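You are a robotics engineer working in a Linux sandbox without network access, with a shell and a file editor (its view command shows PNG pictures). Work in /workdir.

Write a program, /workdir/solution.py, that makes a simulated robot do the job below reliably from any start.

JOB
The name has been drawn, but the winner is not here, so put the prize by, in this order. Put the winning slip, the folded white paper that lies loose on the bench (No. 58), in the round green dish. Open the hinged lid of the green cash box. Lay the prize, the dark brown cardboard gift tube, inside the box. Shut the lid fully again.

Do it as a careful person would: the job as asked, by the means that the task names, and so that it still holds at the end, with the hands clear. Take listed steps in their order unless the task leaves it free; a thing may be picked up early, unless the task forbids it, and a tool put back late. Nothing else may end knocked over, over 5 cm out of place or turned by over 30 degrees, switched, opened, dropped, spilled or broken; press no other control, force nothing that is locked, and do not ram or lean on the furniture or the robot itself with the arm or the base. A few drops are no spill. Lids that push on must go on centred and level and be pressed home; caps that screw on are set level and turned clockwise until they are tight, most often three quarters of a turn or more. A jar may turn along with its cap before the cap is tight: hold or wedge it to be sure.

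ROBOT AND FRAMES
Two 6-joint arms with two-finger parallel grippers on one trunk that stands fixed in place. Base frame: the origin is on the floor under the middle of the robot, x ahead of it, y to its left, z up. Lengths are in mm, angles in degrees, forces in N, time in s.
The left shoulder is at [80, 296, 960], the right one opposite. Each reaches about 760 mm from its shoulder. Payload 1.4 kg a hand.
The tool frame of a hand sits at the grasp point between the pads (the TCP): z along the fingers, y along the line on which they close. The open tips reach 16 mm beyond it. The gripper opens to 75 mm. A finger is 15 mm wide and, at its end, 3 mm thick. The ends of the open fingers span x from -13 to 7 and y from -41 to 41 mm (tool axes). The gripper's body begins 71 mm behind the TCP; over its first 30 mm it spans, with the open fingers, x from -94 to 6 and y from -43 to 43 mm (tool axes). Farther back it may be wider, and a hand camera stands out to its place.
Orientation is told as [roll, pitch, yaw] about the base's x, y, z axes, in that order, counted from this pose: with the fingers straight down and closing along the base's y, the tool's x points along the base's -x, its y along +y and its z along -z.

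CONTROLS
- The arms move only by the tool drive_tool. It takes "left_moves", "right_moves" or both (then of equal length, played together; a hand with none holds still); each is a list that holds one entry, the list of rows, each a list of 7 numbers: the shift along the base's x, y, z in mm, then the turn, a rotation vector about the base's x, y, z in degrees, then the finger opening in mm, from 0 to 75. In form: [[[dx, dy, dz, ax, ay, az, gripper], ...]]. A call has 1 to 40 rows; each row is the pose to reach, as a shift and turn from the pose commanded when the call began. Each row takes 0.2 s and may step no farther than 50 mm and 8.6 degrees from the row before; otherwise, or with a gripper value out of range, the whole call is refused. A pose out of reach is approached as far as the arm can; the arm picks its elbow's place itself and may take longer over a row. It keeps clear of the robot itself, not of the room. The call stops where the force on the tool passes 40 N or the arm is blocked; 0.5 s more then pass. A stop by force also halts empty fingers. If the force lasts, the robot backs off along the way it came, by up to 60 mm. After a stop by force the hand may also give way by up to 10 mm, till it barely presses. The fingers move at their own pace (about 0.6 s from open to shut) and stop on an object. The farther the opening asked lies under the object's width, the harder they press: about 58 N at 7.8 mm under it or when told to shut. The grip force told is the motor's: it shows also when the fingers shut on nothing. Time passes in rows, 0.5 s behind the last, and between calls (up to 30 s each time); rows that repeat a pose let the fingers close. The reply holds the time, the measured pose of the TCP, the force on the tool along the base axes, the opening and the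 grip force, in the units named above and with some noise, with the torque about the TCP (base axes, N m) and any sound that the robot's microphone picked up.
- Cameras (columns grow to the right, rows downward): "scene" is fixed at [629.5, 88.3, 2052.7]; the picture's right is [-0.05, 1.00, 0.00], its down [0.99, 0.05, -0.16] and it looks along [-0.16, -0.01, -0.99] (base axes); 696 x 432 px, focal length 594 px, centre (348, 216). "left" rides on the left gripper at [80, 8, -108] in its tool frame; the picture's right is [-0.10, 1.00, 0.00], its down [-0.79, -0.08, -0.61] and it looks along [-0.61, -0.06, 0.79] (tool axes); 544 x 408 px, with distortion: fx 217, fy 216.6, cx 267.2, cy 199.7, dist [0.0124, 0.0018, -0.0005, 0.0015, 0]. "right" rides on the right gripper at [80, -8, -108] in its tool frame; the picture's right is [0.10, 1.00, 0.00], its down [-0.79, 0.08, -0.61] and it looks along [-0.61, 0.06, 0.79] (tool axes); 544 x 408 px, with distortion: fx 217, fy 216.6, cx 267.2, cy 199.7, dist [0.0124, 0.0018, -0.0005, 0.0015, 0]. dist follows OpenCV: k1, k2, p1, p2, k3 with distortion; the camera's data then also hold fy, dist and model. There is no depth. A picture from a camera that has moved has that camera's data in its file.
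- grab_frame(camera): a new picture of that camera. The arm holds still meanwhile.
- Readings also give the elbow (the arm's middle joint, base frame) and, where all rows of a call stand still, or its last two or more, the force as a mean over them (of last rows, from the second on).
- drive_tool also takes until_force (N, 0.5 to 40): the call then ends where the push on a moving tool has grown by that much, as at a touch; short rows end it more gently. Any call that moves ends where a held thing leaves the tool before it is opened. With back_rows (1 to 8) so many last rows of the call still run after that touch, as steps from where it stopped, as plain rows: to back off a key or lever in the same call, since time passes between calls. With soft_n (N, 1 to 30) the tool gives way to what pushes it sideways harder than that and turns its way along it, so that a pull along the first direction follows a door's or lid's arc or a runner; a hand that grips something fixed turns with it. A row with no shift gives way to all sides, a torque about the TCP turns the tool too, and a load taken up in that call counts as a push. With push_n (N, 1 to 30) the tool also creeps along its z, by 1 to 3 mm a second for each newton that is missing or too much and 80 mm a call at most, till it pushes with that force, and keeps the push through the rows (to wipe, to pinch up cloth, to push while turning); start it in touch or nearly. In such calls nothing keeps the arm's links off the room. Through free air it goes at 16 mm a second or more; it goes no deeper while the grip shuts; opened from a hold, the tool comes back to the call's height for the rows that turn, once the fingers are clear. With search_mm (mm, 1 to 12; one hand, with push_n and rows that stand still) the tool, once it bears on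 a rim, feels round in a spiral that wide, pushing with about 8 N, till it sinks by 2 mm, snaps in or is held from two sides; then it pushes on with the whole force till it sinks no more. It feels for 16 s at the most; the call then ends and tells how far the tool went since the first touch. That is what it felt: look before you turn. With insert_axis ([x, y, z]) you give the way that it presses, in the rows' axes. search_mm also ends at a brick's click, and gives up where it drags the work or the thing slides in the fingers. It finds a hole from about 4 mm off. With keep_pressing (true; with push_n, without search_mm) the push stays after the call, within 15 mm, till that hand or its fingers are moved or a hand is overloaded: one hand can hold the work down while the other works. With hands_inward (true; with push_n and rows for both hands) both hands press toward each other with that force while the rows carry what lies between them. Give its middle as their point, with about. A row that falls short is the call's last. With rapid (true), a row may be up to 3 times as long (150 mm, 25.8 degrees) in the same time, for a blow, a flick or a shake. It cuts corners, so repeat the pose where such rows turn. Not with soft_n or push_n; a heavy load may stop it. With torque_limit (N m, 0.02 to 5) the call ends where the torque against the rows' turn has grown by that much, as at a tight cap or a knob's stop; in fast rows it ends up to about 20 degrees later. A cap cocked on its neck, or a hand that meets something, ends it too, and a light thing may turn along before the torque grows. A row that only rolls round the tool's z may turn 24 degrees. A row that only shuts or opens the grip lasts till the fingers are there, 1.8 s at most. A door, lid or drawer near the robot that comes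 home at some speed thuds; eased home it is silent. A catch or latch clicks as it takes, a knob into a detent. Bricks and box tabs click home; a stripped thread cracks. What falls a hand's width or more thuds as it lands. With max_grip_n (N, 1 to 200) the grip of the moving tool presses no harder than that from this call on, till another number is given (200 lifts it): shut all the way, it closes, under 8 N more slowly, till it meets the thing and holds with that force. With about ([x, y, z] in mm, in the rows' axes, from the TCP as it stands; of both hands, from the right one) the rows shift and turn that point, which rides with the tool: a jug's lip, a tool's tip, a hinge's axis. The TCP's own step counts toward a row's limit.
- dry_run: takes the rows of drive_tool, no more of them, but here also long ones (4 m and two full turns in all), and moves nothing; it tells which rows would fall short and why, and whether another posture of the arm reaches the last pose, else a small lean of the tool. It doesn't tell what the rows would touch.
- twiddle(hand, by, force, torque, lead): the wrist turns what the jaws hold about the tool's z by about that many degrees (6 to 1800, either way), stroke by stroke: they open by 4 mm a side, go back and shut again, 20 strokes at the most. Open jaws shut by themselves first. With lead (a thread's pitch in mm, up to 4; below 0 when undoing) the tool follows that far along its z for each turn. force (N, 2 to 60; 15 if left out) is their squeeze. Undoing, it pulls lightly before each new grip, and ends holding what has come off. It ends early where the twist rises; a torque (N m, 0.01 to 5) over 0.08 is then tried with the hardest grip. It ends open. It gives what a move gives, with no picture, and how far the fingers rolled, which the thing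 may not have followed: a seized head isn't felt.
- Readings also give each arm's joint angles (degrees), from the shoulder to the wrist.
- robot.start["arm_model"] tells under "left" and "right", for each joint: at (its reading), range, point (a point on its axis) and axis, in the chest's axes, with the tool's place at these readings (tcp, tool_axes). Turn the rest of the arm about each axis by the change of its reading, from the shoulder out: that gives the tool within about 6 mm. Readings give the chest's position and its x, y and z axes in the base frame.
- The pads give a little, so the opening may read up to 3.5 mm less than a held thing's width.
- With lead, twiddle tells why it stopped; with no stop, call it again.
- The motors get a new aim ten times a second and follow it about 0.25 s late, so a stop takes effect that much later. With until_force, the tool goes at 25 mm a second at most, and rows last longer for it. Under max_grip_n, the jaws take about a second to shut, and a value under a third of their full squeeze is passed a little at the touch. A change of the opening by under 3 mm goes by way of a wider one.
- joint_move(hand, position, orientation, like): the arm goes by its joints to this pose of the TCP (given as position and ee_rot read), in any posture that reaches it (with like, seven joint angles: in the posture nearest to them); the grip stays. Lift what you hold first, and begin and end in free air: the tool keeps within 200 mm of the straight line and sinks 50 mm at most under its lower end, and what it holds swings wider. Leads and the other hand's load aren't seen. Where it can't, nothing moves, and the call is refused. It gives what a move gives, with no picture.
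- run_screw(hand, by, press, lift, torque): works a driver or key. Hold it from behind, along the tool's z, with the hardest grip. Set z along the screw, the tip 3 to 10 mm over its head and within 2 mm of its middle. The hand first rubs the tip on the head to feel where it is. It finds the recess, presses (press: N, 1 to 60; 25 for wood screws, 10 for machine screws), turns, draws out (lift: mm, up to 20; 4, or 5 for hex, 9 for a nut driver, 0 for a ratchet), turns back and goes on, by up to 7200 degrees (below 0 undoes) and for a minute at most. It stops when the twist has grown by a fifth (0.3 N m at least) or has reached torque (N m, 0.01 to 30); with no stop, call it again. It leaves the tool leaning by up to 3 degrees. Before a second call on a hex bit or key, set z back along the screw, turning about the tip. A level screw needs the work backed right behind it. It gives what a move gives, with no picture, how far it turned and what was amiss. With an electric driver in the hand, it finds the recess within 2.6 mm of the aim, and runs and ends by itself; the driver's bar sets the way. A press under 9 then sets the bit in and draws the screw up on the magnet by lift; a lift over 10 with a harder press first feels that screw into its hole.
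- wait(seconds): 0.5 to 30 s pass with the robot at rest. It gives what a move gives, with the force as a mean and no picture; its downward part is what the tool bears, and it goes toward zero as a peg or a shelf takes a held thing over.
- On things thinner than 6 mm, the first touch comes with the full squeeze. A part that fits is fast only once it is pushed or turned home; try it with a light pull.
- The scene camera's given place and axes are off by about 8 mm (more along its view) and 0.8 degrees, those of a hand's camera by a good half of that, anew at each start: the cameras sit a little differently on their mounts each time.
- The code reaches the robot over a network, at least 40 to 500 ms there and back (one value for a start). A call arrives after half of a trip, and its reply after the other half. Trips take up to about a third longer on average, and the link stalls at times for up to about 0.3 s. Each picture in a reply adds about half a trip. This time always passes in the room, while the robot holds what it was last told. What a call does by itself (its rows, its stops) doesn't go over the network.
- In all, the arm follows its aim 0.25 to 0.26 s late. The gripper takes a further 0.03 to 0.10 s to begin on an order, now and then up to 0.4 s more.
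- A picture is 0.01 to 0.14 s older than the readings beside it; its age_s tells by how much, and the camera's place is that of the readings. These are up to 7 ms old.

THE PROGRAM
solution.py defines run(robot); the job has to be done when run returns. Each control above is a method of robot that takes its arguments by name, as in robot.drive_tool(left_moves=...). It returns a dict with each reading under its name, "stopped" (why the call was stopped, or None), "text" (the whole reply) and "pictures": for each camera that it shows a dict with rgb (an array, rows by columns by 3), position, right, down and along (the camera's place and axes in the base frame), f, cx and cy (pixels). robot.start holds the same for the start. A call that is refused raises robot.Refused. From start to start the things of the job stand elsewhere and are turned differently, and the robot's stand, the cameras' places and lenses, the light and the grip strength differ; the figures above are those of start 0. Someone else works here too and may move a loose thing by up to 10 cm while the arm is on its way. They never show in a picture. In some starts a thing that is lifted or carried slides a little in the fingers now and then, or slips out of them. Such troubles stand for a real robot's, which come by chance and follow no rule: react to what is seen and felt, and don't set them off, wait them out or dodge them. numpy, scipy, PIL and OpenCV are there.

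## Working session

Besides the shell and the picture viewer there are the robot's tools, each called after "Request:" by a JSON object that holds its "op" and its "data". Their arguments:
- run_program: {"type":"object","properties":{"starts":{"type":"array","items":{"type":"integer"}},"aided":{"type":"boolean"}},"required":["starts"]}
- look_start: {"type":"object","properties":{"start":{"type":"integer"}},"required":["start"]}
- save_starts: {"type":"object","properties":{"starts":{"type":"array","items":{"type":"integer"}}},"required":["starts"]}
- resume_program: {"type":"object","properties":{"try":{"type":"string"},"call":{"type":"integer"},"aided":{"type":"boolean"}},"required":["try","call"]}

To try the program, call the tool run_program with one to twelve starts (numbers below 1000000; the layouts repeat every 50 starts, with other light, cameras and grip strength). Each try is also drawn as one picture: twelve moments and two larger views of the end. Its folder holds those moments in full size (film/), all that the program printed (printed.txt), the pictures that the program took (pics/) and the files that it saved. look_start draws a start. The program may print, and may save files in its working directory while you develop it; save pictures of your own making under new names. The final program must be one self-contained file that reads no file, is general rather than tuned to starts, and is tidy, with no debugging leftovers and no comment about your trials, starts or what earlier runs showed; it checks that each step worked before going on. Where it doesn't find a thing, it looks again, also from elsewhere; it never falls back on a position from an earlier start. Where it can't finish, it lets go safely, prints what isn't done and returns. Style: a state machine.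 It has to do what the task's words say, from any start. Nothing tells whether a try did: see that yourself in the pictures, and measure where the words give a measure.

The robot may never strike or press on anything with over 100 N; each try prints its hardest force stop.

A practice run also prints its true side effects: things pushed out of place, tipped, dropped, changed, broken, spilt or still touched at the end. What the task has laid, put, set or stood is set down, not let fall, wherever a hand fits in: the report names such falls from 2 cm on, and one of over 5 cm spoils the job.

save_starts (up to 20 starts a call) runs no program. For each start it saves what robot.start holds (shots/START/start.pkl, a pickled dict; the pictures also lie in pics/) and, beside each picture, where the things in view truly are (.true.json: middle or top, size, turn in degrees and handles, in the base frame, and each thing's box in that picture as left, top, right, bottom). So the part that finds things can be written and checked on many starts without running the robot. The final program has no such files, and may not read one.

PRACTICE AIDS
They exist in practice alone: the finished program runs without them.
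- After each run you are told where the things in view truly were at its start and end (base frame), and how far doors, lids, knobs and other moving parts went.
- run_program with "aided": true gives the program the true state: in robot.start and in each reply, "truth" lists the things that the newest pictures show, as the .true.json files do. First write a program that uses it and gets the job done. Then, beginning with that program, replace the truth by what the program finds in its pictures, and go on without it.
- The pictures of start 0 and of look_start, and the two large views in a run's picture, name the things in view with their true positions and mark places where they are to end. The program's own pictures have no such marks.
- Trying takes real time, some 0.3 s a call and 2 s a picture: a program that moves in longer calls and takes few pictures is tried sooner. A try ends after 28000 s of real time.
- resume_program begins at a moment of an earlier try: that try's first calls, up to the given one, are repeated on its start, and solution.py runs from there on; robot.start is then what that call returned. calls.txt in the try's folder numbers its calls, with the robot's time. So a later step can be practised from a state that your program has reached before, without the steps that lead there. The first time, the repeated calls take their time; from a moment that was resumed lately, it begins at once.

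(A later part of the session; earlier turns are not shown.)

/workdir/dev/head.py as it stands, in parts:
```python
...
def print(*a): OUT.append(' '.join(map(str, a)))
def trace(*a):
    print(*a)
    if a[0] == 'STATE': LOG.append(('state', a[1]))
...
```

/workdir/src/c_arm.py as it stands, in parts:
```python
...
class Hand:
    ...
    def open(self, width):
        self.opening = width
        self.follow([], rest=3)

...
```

Request:
{"op": "run_program", "data": {"starts": [58,61,54,55,62,63,65,69,70,71], "aided": true}}

```text
start 58: the program ran to its end; ended at 231 s after 83 calls; force stops 0; side effects: none; picture: runs/021_start58/film.png
truly, at the start (base frame, mm): entry slip middle [382.0, -30.0, 918.0], its own corners [[358.0, -35.0, 910.0], [370.0, -40.0, 939.0], [379.0, -15.0, 939.0], [367.0, -11.0, 910.0]], 61% lying open; green dish middle [458.0, -140.0, 922.0], turned 168.0 degrees; cash box lid middle [544.0, 171.0, 986.0], turned to -0.0 degrees (shut 0.0, open 105.0); gift tube middle [417.0, 373.0, 930.0], turned 148.0 degrees; curved sheath middle [424.0, -580.0, 926.0], turned -79.0 degrees; cash box middle [542.0, 171.0, 936.0], turned 88.0 degrees; narrow sheath middle [455.0, -304.0, 919.0], turned -99.0 degrees; yellow note middle [400.0, 600.0, 910.0], its own corners [[354.0, 645.0, 910.0], [372.0, 542.0, 910.0], [447.0, 555.0, 910.0], [428.0, 658.0, 910.0]], 100% lying open; russet sheath middle [595.0, -534.0, 919.0], turned -90.0 degrees; yellow note middle [546.0, -274.0, 919.0], its own corners [[511.0, -228.0, 910.0], [520.0, -327.0, 910.0], [581.0, -322.0, 910.0], [572.0, -222.0, 910.0]], 94% lying open; short sheath middle [603.0, -299.0, 918.0], turned 99.0 degrees
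truly, at the end (base frame, mm): entry slip middle [457.0, -133.0, 925.0], its own corners [[446.0, -105.0, 916.0], [445.0, -151.0, 950.0], [470.0, -144.0, 950.0], [472.0, -107.0, 916.0]], 63% lying open; green dish middle [458.0, -140.0, 922.0], turned 168.0 degrees; cash box lid middle [542.0, 169.0, 986.0], turned to -0.0 degrees (shut 0.0, open 105.0); gift tube middle [535.0, 184.0, 934.0], turned 107.0 degrees; cash box top [540.0, 169.0, 914.0], turned 88.0 degrees; yellow note middle [400.0, 600.0, 910.0], its own corners [[354.0, 645.0, 910.0], [372.0, 542.0, 910.0], [447.0, 555.0, 910.0], [428.0, 658.0, 910.0]], 100% lying open; curved sheath middle [424.0, -580.0, 926.0], turned -79.0 degrees; narrow sheath middle [455.0, -304.0, 919.0], turned -99.0 degrees; yellow note middle [400.0, 750.0, 910.0], its own corners [[384.0, 811.0, 910.0], [346.0, 718.0, 910.0], [417.0, 689.0, 910.0], [454.0, 782.0, 910.0]], 100% lying open; yellow note middle [546.0, -274.0, 919.0], its own corners [[511.0, -228.0, 910.0], [520.0, -327.0, 910.0], [581.0, -322.0, 910.0], [572.0, -222.0, 910.0]], 94% lying open; russet sheath middle [595.0, -534.0, 919.0], turned -90.0 degrees
truly, parts that move: cash box lid turns from 0 (shut) to 105 (open) degrees: -0 at the start, -0 to 105 on the way, -0 at the end
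Done: the slip is in the dish and the tube is shut in the box.

start 61: the program ran to its end; ended at 227 s after 82 calls; force stops 0; side effects: none; picture: runs/021_start61/film.png
truly, at the start (base frame, mm): entry slip middle [432.0, -130.0, 918.0], its own corners [[408.0, -135.0, 910.0], [420.0, -140.0, 939.0], [429.0, -115.0, 939.0], [417.0, -111.0, 910.0]], 61% lying open; green dish middle [499.0, -247.0, 922.0], turned 178.0 degrees; cash box lid middle [568.0, 87.0, 986.0], turned to -0.0 degrees (shut 0.0, open 105.0); gift tube middle [453.0, 329.0, 930.0], turned 108.0 degrees; narrow sheath middle [505.0, -404.0, 919.0], turned -99.0 degrees; yellow note middle [450.0, 500.0, 910.0], its own corners [[404.0, 545.0, 910.0], [422.0, 442.0, 910.0], [497.0, 455.0, 910.0], [478.0, 558.0, 910.0]], 100% lying open; cash box middle [570.0, 86.0, 936.0], turned -111.0 degrees; yellow note middle [596.0, -374.0, 919.0], its own corners [[561.0, -328.0, 910.0], [570.0, -427.0, 910.0], [631.0, -422.0, 910.0], [622.0, -322.0, 910.0]], 94% lying open; yellow note middle [646.0, -226.0, 910.0], its own corners [[618.0, -168.0, 910.0], [600.0, -271.0, 910.0], [674.0, -284.0, 910.0], [693.0, -181.0, 911.0]], 100% lying open; short sheath middle [653.0, -399.0, 918.0], turned 99.0 degrees; yellow note middle [710.0, -137.0, 910.0], its own corners [[683.0, -85.0, 910.0], [687.0, -190.0, 910.0], [738.0, -189.0, 911.0], [734.0, -84.0, 910.0]], 100% lying open; yellow note middle [450.0, 650.0, 910.0], its own corners [[434.0, 711.0, 910.0], [396.0, 618.0, 910.0], [467.0, 589.0, 910.0], [504.0, 682.0, 910.0]], 100% lying open
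truly, at the end (base frame, mm): entry slip middle [502.0, -244.0, 923.0], its own corners [[490.0, -222.0, 914.0], [489.0, -240.0, 946.0], [515.0, -240.0, 946.0], [516.0, -223.0, 914.0]], 60% lying open; green dish middle [499.0, -247.0, 922.0], turned 178.0 degrees; cash box lid middle [568.0, 87.0, 986.0], turned to -0.0 degrees (shut 0.0, open 105.0); yellow note middle [450.0, 500.0, 910.0], its own corners [[404.0, 545.0, 910.0], [422.0, 442.0, 910.0], [497.0, 455.0, 910.0], [478.0, 558.0, 910.0]], 100% lying open; narrow sheath middle [505.0, -404.0, 919.0], turned -99.0 degrees; yellow note middle [450.0, 650.0, 910.0], its own corners [[434.0, 711.0, 910.0], [396.0, 618.0, 910.0], [467.0, 589.0, 910.0], [504.0, 682.0, 910.0]], 100% lying open; curved sheath middle [474.0, -680.0, 926.0], turned -79.0 degrees; yellow note middle [596.0, -374.0, 919.0], its own corners [[561.0, -328.0, 910.0], [570.0, -427.0, 910.0], [631.0, -422.0, 910.0], [622.0, -322.0, 910.0]], 94% lying open
truly, parts that move: cash box lid turns from 0 (shut) to 105 (open) degrees: -0 at the start, -0 to 105 on the way, -0 at the end
Done: the slip is in the dish and the tube is shut in the box.

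start 54: the program ran to its end; ended at 223 s after 82 calls; force stops 0; side effects: none; picture: runs/021_start54/film.png
truly, at the start (base frame, mm): entry slip middle [482.0, -80.0, 918.0], its own corners [[458.0, -85.0, 910.0], [470.0, -90.0, 939.0], [479.0, -65.0, 939.0], [467.0, -61.0, 910.0]], 61% lying open; green dish middle [510.0, -189.0, 922.0], turned 93.0 degrees; cash box lid middle [561.0, 103.0, 986.0], turned to -0.0 degrees (shut 0.0, open 105.0); gift tube middle [459.0, 343.0, 930.0], turned -100.0 degrees; narrow sheath middle [555.0, -354.0, 919.0], turned -99.0 degrees; yellow note middle [500.0, 550.0, 910.0], its own corners [[454.0, 595.0, 910.0], [472.0, 492.0, 910.0], [547.0, 505.0, 910.0], [528.0, 608.0, 910.0]], 100% lying open; cash box middle [563.0, 103.0, 936.0], turned -92.0 degrees; yellow note middle [646.0, -324.0, 919.0], its own corners [[611.0, -278.0, 910.0], [620.0, -377.0, 910.0], [681.0, -372.0, 910.0], [672.0, -272.0, 910.0]], 94% lying open; short sheath middle [703.0, -349.0, 918.0], turned 99.0 degrees; yellow note middle [696.0, -176.0, 910.0], its own corners [[668.0, -118.0, 910.0], [650.0, -221.0, 910.0], [724.0, -234.0, 910.0], [743.0, -131.0, 911.0]], 100% lying open; curved sheath middle [524.0, -630.0, 926.0], turned -79.0 degrees
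truly, at the end (base frame, mm): entry slip middle [509.0, -178.0, 923.0], its own corners [[485.0, -170.0, 914.0], [497.0, -184.0, 946.0], [516.0, -166.0, 946.0], [505.0, -153.0, 914.0]], 66% lying open; green dish middle [510.0, -189.0, 922.0], turned 93.0 degrees; cash box lid middle [563.0, 103.0, 986.0], turned to -0.0 degrees (shut 0.0, open 105.0); gift tube middle [559.0, 95.0, 934.0], turned -127.0 degrees; yellow note middle [500.0, 550.0, 910.0], its own corners [[454.0, 595.0, 910.0], [472.0, 492.0, 910.0], [547.0, 505.0, 910.0], [528.0, 608.0, 910.0]], 100% lying open; narrow sheath middle [555.0, -354.0, 919.0], turned -99.0 degrees; curved sheath middle [524.0, -630.0, 926.0], turned -79.0 degrees
truly, parts that move: cash box lid turns from 0 (shut) to 105 (open) degrees: -0 at the start, -0 to 105 on the way, -0 at the end
Done: the slip is in the dish and the tube is shut in the box.

start 55: the program ran to its end; ended at 226 s after 82 calls; force stops 0; side effects: none; picture: runs/021_start55/film.png
truly, at the start (base frame, mm): entry slip middle [432.0, -80.0, 918.0], its own corners [[408.0, -85.0, 910.0], [420.0, -90.0, 939.0], [429.0, -65.0, 939.0], [417.0, -61.0, 910.0]], 61% lying open; green dish middle [453.0, -174.0, 922.0], turned 170.0 degrees; cash box lid middle [614.0, 159.0, 986.0], turned to -0.0 degrees (shut 0.0, open 105.0); gift tube middle [506.0, 335.0, 930.0], turned 176.0 degrees; narrow sheath middle [505.0, -354.0, 919.0], turned -99.0 degrees; yellow note middle [596.0, -324.0, 919.0], its own corners [[561.0, -278.0, 910.0], [570.0, -377.0, 910.0], [631.0, -372.0, 910.0], [622.0, -272.0, 910.0]], 94% lying open; curved sheath middle [474.0, -630.0, 926.0], turned -79.0 degrees; cash box middle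 [616.0, 159.0, 936.0], turned -95.0 degrees; yellow note middle [450.0, 550.0, 910.0], its own corners [[404.0, 595.0, 910.0], [422.0, 492.0, 910.0], [497.0, 505.0, 910.0], [478.0, 608.0, 910.0]], 100% lying open; short sheath middle [653.0, -349.0, 918.0], turned 99.0 degrees; yellow note middle [646.0, -176.0, 910.0], its own corners [[618.0, -118.0, 910.0], [600.0, -221.0, 910.0], [674.0, -234.0, 910.0], [693.0, -131.0, 911.0]], 100% lying open; russet sheath middle [645.0, -584.0, 919.0], turned -90.0 degrees
truly, at the end (base frame, mm): entry slip middle [457.0, -161.0, 924.0], its own corners [[449.0, -135.0, 914.0], [444.0, -162.0, 949.0], [470.0, -165.0, 949.0], [475.0, -140.0, 914.0]], 61% lying open; green dish middle [453.0, -174.0, 922.0], turned 170.0 degrees; cash box lid middle [615.0, 158.0, 986.0], turned to -0.0 degrees (shut 0.0, open 105.0); gift tube middle [636.0, 173.0, 934.0], turned 89.0 degrees; yellow note middle [450.0, 550.0, 910.0], its own corners [[404.0, 595.0, 910.0], [422.0, 492.0, 910.0], [497.0, 505.0, 910.0], [478.0, 608.0, 910.0]], 100% lying open; narrow sheath middle [505.0, -354.0, 919.0], turned -99.0 degrees; curved sheath middle [474.0, -630.0, 926.0], turned -79.0 degrees; yellow note middle [596.0, -324.0, 919.0], its own corners [[561.0, -278.0, 910.0], [570.0, -377.0, 910.0], [631.0, -372.0, 910.0], [622.0, -272.0, 910.0]], 94% lying open
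truly, parts that move: cash box lid turns from 0 (shut) to 105 (open) degrees: -0 at the start, -0 to 105 on the way, -0 at the end
Done: the slip is in the dish and the tube is shut in the box.

start 62: the program ran to its end; ended at 206 s after 82 calls; force stops 0; side effects: none; picture: runs/021_start62/film.png
truly, at the start (base frame, mm): entry slip middle [432.0, -80.0, 918.0], its own corners [[408.0, -85.0, 910.0], [420.0, -90.0, 939.0], [429.0, -65.0, 939.0], [417.0, -61.0, 910.0]], 61% lying open; green dish middle [467.0, -175.0, 922.0], turned -172.0 degrees; cash box lid middle [574.0, 125.0, 986.0], turned to -0.0 degrees (shut 0.0, open 105.0); gift tube middle [497.0, 387.0, 930.0], turned 153.0 degrees; narrow sheath middle [505.0, -354.0, 919.0], turned -99.0 degrees; yellow note middle [450.0, 550.0, 910.0], its own corners [[404.0, 595.0, 910.0], [422.0, 492.0, 910.0], [497.0, 505.0, 910.0], [478.0, 608.0, 910.0]], 100% lying open; yellow note middle [596.0, -324.0, 919.0], its own corners [[561.0, -278.0, 910.0], [570.0, -377.0, 910.0], [631.0, -372.0, 910.0], [622.0, -272.0, 910.0]], 94% lying open; cash box middle [574.0, 127.0, 936.0], turned 9.0 degrees; yellow note middle [646.0, -176.0, 910.0], its own corners [[618.0, -118.0, 910.0], [600.0, -221.0, 910.0], [674.0, -234.0, 910.0], [693.0, -131.0, 911.0]], 100% lying open; short sheath middle [653.0, -349.0, 918.0], turned 99.0 degrees; yellow note middle [450.0, 700.0, 910.0], its own corners [[434.0, 761.0, 910.0], [396.0, 668.0, 910.0], [467.0, 639.0, 910.0], [504.0, 732.0, 910.0]], 100% lying open; curved sheath middle [474.0, -630.0, 926.0], turned -79.0 degrees; yellow note middle [710.0, -87.0, 910.0], its own corners [[683.0, -35.0, 910.0], [687.0, -140.0, 910.0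], [738.0, -139.0, 911.0], [734.0, -34.0, 910.0]], 100% lying open
truly, at the end (base frame, mm): entry slip middle [465.0, -170.0, 922.0], its own corners [[441.0, -164.0, 914.0], [453.0, -176.0, 945.0], [472.0, -158.0, 945.0], [460.0, -146.0, 914.0]], 68% lying open; green dish middle [467.0, -175.0, 922.0], turned -172.0 degrees; cash box lid middle [574.0, 126.0, 986.0], turned to -0.0 degrees (shut 0.0, open 105.0); yellow note middle [450.0, 550.0, 910.0], its own corners [[404.0, 595.0, 910.0], [422.0, 492.0, 910.0], [497.0, 505.0, 910.0], [478.0, 608.0, 910.0]], 100% lying open; narrow sheath middle [505.0, -354.0, 919.0], turned -99.0 degrees; curved sheath middle [474.0, -630.0, 926.0], turned -79.0 degrees; yellow note middle [450.0, 700.0, 910.0], its own corners [[434.0, 761.0, 910.0], [396.0, 668.0, 910.0], [467.0, 639.0, 910.0], [504.0, 732.0, 910.0]], 100% lying open
truly, parts that move: cash box lid turns from 0 (shut) to 105 (open) degrees: -0 at the start, -0 to 105 on the way, -0 at the end
Done: the slip is in the dish and the tube is shut in the box.

start 63: the program ran to its end; ended at 245 s after 84 calls; force stops 0; side effects: none; picture: runs/021_start63/film.png
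truly, at the start (base frame, mm): entry slip middle [432.0, -130.0, 918.0], its own corners [[408.0, -135.0, 910.0], [420.0, -140.0, 939.0], [429.0, -115.0, 939.0], [417.0, -111.0, 910.0]], 61% lying open; green dish middle [445.0, -227.0, 922.0], turned 97.0 degrees; cash box lid middle [536.0, 42.0, 986.0], turned to -0.0 degrees (shut 0.0, open 105.0); gift tube middle [457.0, 254.0, 930.0], turned -168.0 degrees; yellow note middle [450.0, 500.0, 910.0], its own corners [[404.0, 545.0, 910.0], [422.0, 442.0, 910.0], [497.0, 455.0, 910.0], [478.0, 558.0, 910.0]], 100% lying open; narrow sheath middle [505.0, -404.0, 919.0], turned -99.0 degrees; yellow note middle [596.0, -374.0, 919.0], its own corners [[561.0, -328.0, 910.0], [570.0, -427.0, 910.0], [631.0, -422.0, 910.0], [622.0, -322.0, 910.0]], 94% lying open; yellow note middle [450.0, 650.0, 910.0], its own corners [[434.0, 711.0, 910.0], [396.0, 618.0, 910.0], [467.0, 589.0, 910.0], [504.0, 682.0, 910.0]], 100% lying open; short sheath middle [653.0, -399.0, 918.0], turned 99.0 degrees; curved sheath middle [474.0, -680.0, 926.0], turned -79.0 degrees; yellow note middle [646.0, -226.0, 910.0], its own corners [[618.0, -168.0, 910.0], [600.0, -271.0, 910.0], [674.0, -284.0, 910.0], [693.0, -181.0, 911.0]], 100% lying open; cash box middle [534.0, 43.0, 936.0], turned 59.0 degrees; russet sheath middle [645.0, -634.0, 919.0], turned -90.0 degrees
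truly, at the end (base frame, mm): entry slip middle [441.0, -221.0, 923.0], its own corners [[420.0, -205.0, 914.0], [429.0, -227.0, 949.0], [453.0, -217.0, 949.0], [444.0, -195.0, 914.0]], 64% lying open; green dish middle [445.0, -227.0, 922.0], turned 97.0 degrees; cash box lid middle [534.0, 42.0, 986.0], turned to -0.0 degrees (shut 0.0, open 105.0); gift tube middle [528.0, 52.0, 934.0], turned 73.0 degrees; cash box top [532.0, 43.0, 914.0], turned 59.0 degrees; yellow note middle [450.0, 500.0, 910.0], its own corners [[404.0, 545.0, 910.0], [422.0, 442.0, 910.0], [497.0, 455.0, 910.0], [478.0, 558.0, 910.0]], 100% lying open; narrow sheath middle [505.0, -404.0, 919.0], turned -99.0 degrees; yellow note middle [450.0, 650.0, 910.0], its own corners [[434.0, 711.0, 910.0], [396.0, 618.0, 910.0], [467.0, 589.0, 910.0], [504.0, 682.0, 910.0]], 100% lying open; curved sheath middle [474.0, -680.0, 926.0], turned -79.0 degrees; yellow note middle [596.0, -374.0, 919.0], its own corners [[561.0, -328.0, 910.0], [570.0, -427.0, 910.0], [631.0, -422.0, 910.0], [622.0, -322.0, 910.0]], 94% lying open
truly, parts that move: cash box lid turns from 0 (shut) to 105 (open) degrees: -0 at the start, -0 to 105 on the way, -0 at the end
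Done: the slip is in the dish and the tube is shut in the box.

start 65: the program ran to its end; ended at 252 s after 101 calls; force stops 0; side effects: none; picture: runs/021_start65/film.png
truly, at the start (base frame, mm): entry slip middle [482.0, -130.0, 918.0], its own corners [[458.0, -135.0, 910.0], [470.0, -140.0, 939.0], [479.0, -115.0, 939.0], [467.0, -111.0, 910.0]], 61% lying open; green dish middle [560.0, -220.0, 922.0], turned -90.0 degrees; cash box lid middle [535.0, 129.0, 986.0], turned to -0.0 degrees (shut 0.0, open 105.0); gift tube middle [502.0, 326.0, 930.0], turned 32.0 degrees; yellow note middle [500.0, 500.0, 910.0], its own corners [[454.0, 545.0, 910.0], [472.0, 442.0, 910.0], [547.0, 455.0, 910.0], [528.0, 558.0, 910.0]], 100% lying open; narrow sheath middle [555.0, -404.0, 919.0], turned -99.0 degrees; cash box middle [535.0, 131.0, 936.0], turned -11.0 degrees; yellow note middle [646.0, -374.0, 919.0], its own corners [[611.0, -328.0, 910.0], [620.0, -427.0, 910.0], [681.0, -422.0, 910.0], [672.0, -322.0, 910.0]], 94% lying open; yellow note middle [696.0, -226.0, 910.0], its own corners [[668.0, -168.0, 910.0], [650.0, -271.0, 910.0], [724.0, -284.0, 910.0], [743.0, -181.0, 911.0]], 100% lying open; short sheath middle [703.0, -399.0, 918.0], turned 99.0 degrees
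truly, at the end (base frame, mm): entry slip middle [562.0, -212.0, 924.0], its own corners [[553.0, -186.0, 914.0], [548.0, -217.0, 950.0], [573.0, -222.0, 950.0], [579.0, -191.0, 914.0]], 60% lying open; green dish middle [560.0, -220.0, 922.0], turned -90.0 degrees; cash box lid middle [532.0, 132.0, 986.0], turned to -0.0 degrees (shut 0.0, open 105.0); narrow sheath middle [555.0, -404.0, 919.0], turned -99.0 degrees
truly, parts that move: cash box lid turns from 0 (shut) to 105 (open) degrees: -0 at the start, -0 to 105 on the way, -0 at the end
Done: the slip is in the dish and the tube is shut in the box.

start 69: the program ran to its end; ended at 219 s after 83 calls; force stops 0; side effects: none; picture: runs/021_start69/film.png
truly, at the start (base frame, mm): entry slip middle [382.0, -30.0, 918.0], its own corners [[358.0, -35.0, 910.0], [370.0, -40.0, 939.0], [379.0, -15.0, 939.0], [367.0, -11.0, 910.0]], 61% lying open; green dish middle [438.0, -138.0, 922.0], turned 99.0 degrees; cash box lid middle [544.0, 171.0, 986.0], turned to -0.0 degrees (shut 0.0, open 105.0); gift tube middle [372.0, 463.0, 930.0], turned -126.0 degrees; curved sheath middle [424.0, -580.0, 926.0], turned -79.0 degrees; cash box middle [542.0, 171.0, 936.0], turned 85.0 degrees; narrow sheath middle [455.0, -304.0, 919.0], turned -99.0 degrees; yellow note middle [400.0, 600.0, 910.0], its own corners [[354.0, 645.0, 910.0], [372.0, 542.0, 910.0], [447.0, 555.0, 910.0], [428.0, 658.0, 910.0]], 100% lying open; yellow note middle [546.0, -274.0, 919.0], its own corners [[511.0, -228.0, 910.0], [520.0, -327.0, 910.0], [581.0, -322.0, 910.0], [572.0, -222.0, 910.0]], 94% lying open; russet sheath middle [595.0, -534.0, 919.0], turned -90.0 degrees; short sheath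 middle [603.0, -299.0, 918.0], turned 99.0 degrees
truly, at the end (base frame, mm): entry slip middle [438.0, -134.0, 923.0], its own corners [[420.0, -117.0, 914.0], [425.0, -133.0, 945.0], [450.0, -126.0, 945.0], [445.0, -110.0, 914.0]], 61% lying open; green dish middle [438.0, -138.0, 922.0], turned 99.0 degrees; cash box lid middle [544.0, 170.0, 986.0], turned to -0.0 degrees (shut 0.0, open 105.0); gift tube middle [541.0, 178.0, 934.0], turned 100.0 degrees; cash box top [541.0, 171.0, 914.0], turned 84.0 degrees; yellow note middle [400.0, 600.0, 910.0], its own corners [[354.0, 645.0, 910.0], [372.0, 542.0, 910.0], [447.0, 555.0, 910.0], [428.0, 658.0, 910.0]], 100% lying open; curved sheath middle [424.0, -580.0, 926.0], turned -79.0 degrees; narrow sheath middle [455.0, -304.0, 919.0], turned -99.0 degrees; yellow note middle [546.0, -274.0, 919.0], its own corners [[511.0, -228.0, 910.0], [520.0, -327.0, 910.0], [581.0, -322.0, 910.0], [572.0, -222.0, 910.0]], 94% lying open; russet sheath middle [595.0, -534.0, 919.0], turned -90.0 degrees
truly, parts that move: cash box lid turns from 0 (shut) to 105 (open) degrees: -0 at the start, -0 to 105 on the way, -0 at the end
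Done: the slip is in the dish and the tube is shut in the box.

start 70: the program ran to its end; ended at 235 s after 81 calls; force stops 0; side effects: none; picture: runs/021_start70/film.png
truly, at the start (base frame, mm): entry slip middle [432.0, -80.0, 918.0], its own corners [[408.0, -85.0, 910.0], [420.0, -90.0, 939.0], [429.0, -65.0, 939.0], [417.0, -61.0, 910.0]], 61% lying open; green dish middle [502.0, -196.0, 922.0], turned 96.0 degrees; cash box lid middle [592.0, 151.0, 986.0], turned to -0.0 degrees (shut 0.0, open 105.0); gift tube middle [412.0, 378.0, 930.0], turned 78.0 degrees; narrow sheath middle [505.0, -354.0, 919.0], turned -99.0 degrees; yellow note middle [450.0, 550.0, 910.0], its own corners [[404.0, 595.0, 910.0], [422.0, 492.0, 910.0], [497.0, 505.0, 910.0], [478.0, 608.0, 910.0]], 100% lying open; yellow note middle [596.0, -324.0, 919.0], its own corners [[561.0, -278.0, 910.0], [570.0, -377.0, 910.0], [631.0, -372.0, 910.0], [622.0, -272.0, 910.0]], 94% lying open; yellow note middle [450.0, 700.0, 910.0], its own corners [[434.0, 761.0, 910.0], [396.0, 668.0, 910.0], [467.0, 639.0, 910.0], [504.0, 732.0, 910.0]], 100% lying open; yellow note middle [646.0, -176.0, 910.0], its own corners [[618.0, -118.0, 910.0], [600.0, -221.0, 910.0], [674.0, -234.0, 910.0], [693.0, -131.0, 911.0]], 100% lying open; short sheath middle [653.0, -349.0, 918.0], turned 99.0 degrees; curved sheath middle [474.0, -630.0, 926.0], turned -79.0 degrees; yellow note middle [710.0, -87.0, 910.0], its own corners [[683.0, -35.0, 910.0], [687.0, -140.0, 910.0], [738.0, -139.0, 911.0], [734.0, -34.0, 910.0]], 100% lying open
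truly, at the end (base frame, mm): entry slip middle [499.0, -194.0, 923.0], its own corners [[478.0, -180.0, 914.0], [487.0, -200.0, 947.0], [511.0, -188.0, 947.0], [501.0, -169.0, 914.0]], 60% lying open; green dish middle [502.0, -196.0, 922.0], turned 96.0 degrees; cash box lid middle [592.0, 151.0, 986.0], turned to -0.0 degrees (shut 0.0, open 105.0); yellow note middle [450.0, 550.0, 910.0], its own corners [[404.0, 595.0, 910.0], [422.0, 492.0, 910.0], [497.0, 505.0, 910.0], [478.0, 608.0, 910.0]], 100% lying open; narrow sheath middle [505.0, -354.0, 919.0], turned -99.0 degrees; curved sheath middle [474.0, -630.0, 926.0], turned -79.0 degrees; yellow note middle [450.0, 700.0, 910.0], its own corners [[434.0, 761.0, 910.0], [396.0, 668.0, 910.0], [467.0, 639.0, 910.0], [504.0, 732.0, 910.0]], 100% lying open
truly, parts that move: cash box lid turns from 0 (shut) to 105 (open) degrees: -0 at the start, -0 to 105 on the way, -0 at the end
Done: the slip is in the dish and the tube is shut in the box.

start 71: the program ran to its end; ended at 211 s after 72 calls; force stops 0; side effects: none; picture: runs/021_start71/film.png
truly, at the start (base frame, mm): entry slip middle [382.0, -130.0, 918.0], its own corners [[358.0, -135.0, 910.0], [370.0, -140.0, 939.0], [379.0, -115.0, 939.0], [367.0, -111.0, 910.0]], 61% lying open; green dish middle [432.0, -245.0, 922.0], turned -84.0 degrees; cash box lid middle [589.0, 42.0, 986.0], turned to -0.0 degrees (shut 0.0, open 105.0); gift tube middle [376.0, 269.0, 930.0], turned -13.0 degrees; yellow note middle [400.0, 500.0, 910.0], its own corners [[354.0, 545.0, 910.0], [372.0, 442.0, 910.0], [447.0, 455.0, 910.0], [428.0, 558.0, 910.0]], 100% lying open; narrow sheath middle [455.0, -404.0, 919.0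], turned -99.0 degrees; curved sheath middle [424.0, -680.0, 926.0], turned -79.0 degrees; yellow note middle [546.0, -374.0, 919.0], its own corners [[511.0, -328.0, 910.0], [520.0, -427.0, 910.0], [581.0, -422.0, 910.0], [572.0, -322.0, 910.0]], 94% lying open; yellow note middle [400.0, 650.0, 910.0], its own corners [[384.0, 711.0, 910.0], [346.0, 618.0, 910.0], [417.0, 589.0, 910.0], [454.0, 682.0, 910.0]], 100% lying open; short sheath middle [603.0, -399.0, 918.0], turned 99.0 degrees; cash box middle [589.0, 44.0, 936.0], turned -7.0 degrees; russet sheath middle [595.0, -634.0, 919.0], turned -90.0 degrees
truly, at the end (base frame, mm): entry slip middle [436.0, -236.0, 924.0], its own corners [[430.0, -210.0, 914.0], [422.0, -234.0, 949.0], [447.0, -241.0, 949.0], [455.0, -218.0, 914.0]], 60% lying open; green dish middle [432.0, -245.0, 922.0], turned -84.0 degrees; cash box lid middle [588.0, 43.0, 986.0], turned to -0.0 degrees (shut 0.0, open 105.0); yellow note middle [400.0, 500.0, 910.0], its own corners [[354.0, 545.0, 910.0], [372.0, 442.0, 910.0], [447.0, 455.0, 910.0], [428.0, 558.0, 910.0]], 100% lying open; narrow sheath middle [455.0, -404.0, 919.0], turned -99.0 degrees; curved sheath middle [424.0, -680.0, 926.0], turned -79.0 degrees; yellow note middle [546.0, -374.0, 919.0], its own corners [[511.0, -328.0, 910.0], [520.0, -427.0, 910.0], [581.0, -422.0, 910.0], [572.0, -322.0, 910.0]], 94% lying open
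truly, parts that move: cash box lid turns from 0 (shut) to 105 (open) degrees: -0 at the start, -0 to 105 on the way, -0 at the end
Done: the slip is in the dish and the tube is shut in the box.
```

```bash
cd /workdir && cat > dev/h.py <<'EOF'
# health summary of runs
import sys,re,glob,numpy as np
ab=dict(plan_slip='',plan_tube='',survey='',choose='',get_ready='',make_room='',pick='P',lay='L',open_lid='O',shut_lid='S',slide_box='B',press_lid='(press)',recover='(REC)')
for p in sorted(sum([glob.glob(f'/workdir/runs/{a}*/trace.txt') for a in sys.argv[1:]],[])):
    out='';worst=(0,'');st='';prev=99;sur=0;n=0
    for l in open(p):
        if l.startswith('STATE'): st=l.split()[1]; out+=(' '+ab[st] if ab.get(st) else '' if st in ab else ' ('+st+')')
        m=re.match(r'\s*(\d+) [lr] t .* err \[([^]]*)\].* open (\S+) (\S+) slack (\S+)(.*)',l)
        if m:
            e=np.linalg.norm(np.array(m[2].split(),float)); 
            if st not in('slide_box',): worst=max(worst,(round(e),st+m[1]))
            if float(m[4])>8 and abs(float(m[3])-prev)>1: out+=f'[{m[3]}]'; prev=float(m[3])
            if float(m[4])<8: prev=99
            if m[6].strip(): out+='<'+re.sub(r"heard: |\[|\]|'",'',m[6].strip())[:40]+'>'
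        if 'grab left' in l or 'grab right' in l: out+='.'; n+=1
        m=re.match(r'\s*surprise \[([^]]*)\]',l)
        if m:
            out=out[:-1]+':'
            if n>2: sur=max(sur,np.linalg.norm(np.array(m[1].split(),float)[:3]))
        if l.startswith('cpu'): cpu=round(float(l.split()[1]))
    print(p.split('/')[3],out,'| lag',*worst,'sur',round(sur),'cpu',cpu)
EOF
python3 dev/h.py 021
```

```text
021_start54 :: P:[1.6] L:: O:[11.4] P:[40.7] L::[41.4]: S:[12.0]<click> | lag 21 shut_lid79 sur 4 cpu 52
021_start55 :: P:[1.5] L:: O:[10.9][12.0] P:[39.4] L:.[40.8]. S.[13.1][11.9]<click> | lag 27 shut_lid79 sur 4 cpu 51
021_start58 :: P:[1.6] L:: O.[7.9] P:[40.1] L::[40.4]: S:[7.8]<click> | lag 45 shut_lid77 sur 7 cpu 51
021_start61 :: P:[1.7] L:: O:[10.6] P:[39.8] L::[41.3]: S.[12.7]<click> | lag 20 shut_lid79 sur 7 cpu 58
021_start62 :: P:[1.4] L:: O:[7.6] P:[38.9] L::[39.9]: S:[7.5]<click> | lag 30 shut_lid76 sur 4 cpu 40
021_start63 :: P:[1.5] L:: O:[7.5] P:[40.3] L::[41.2]: S:[7.1]<click> | lag 33 shut_lid78 sur 4 cpu 43
021_start65 :: P:[1.6] L:: P:[38.7] L::[38.9]: O:[7.5] P:[38.9] L.. S:[7.7]<click> | lag 34 shut_lid95 sur 4 cpu 56
021_start69 :: P:[1.4] L:: O.[7.8] P:[39.1] L::[41.5]: S:[7.6]<click> | lag 43 shut_lid77 sur 5 cpu 41
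021_start70 :: P:[1.5] L:: O:[7.5] P:[39.3] L::[41.4]: S:[7.6]<click> | lag 33 shut_lid75 sur 5 cpu 42
021_start71 :: P:[1.7] L:: O:[7.7] P:[38.8] L:. S.[7.4]<click> | lag 35 shut_lid66 sur 2 cpu 39
```

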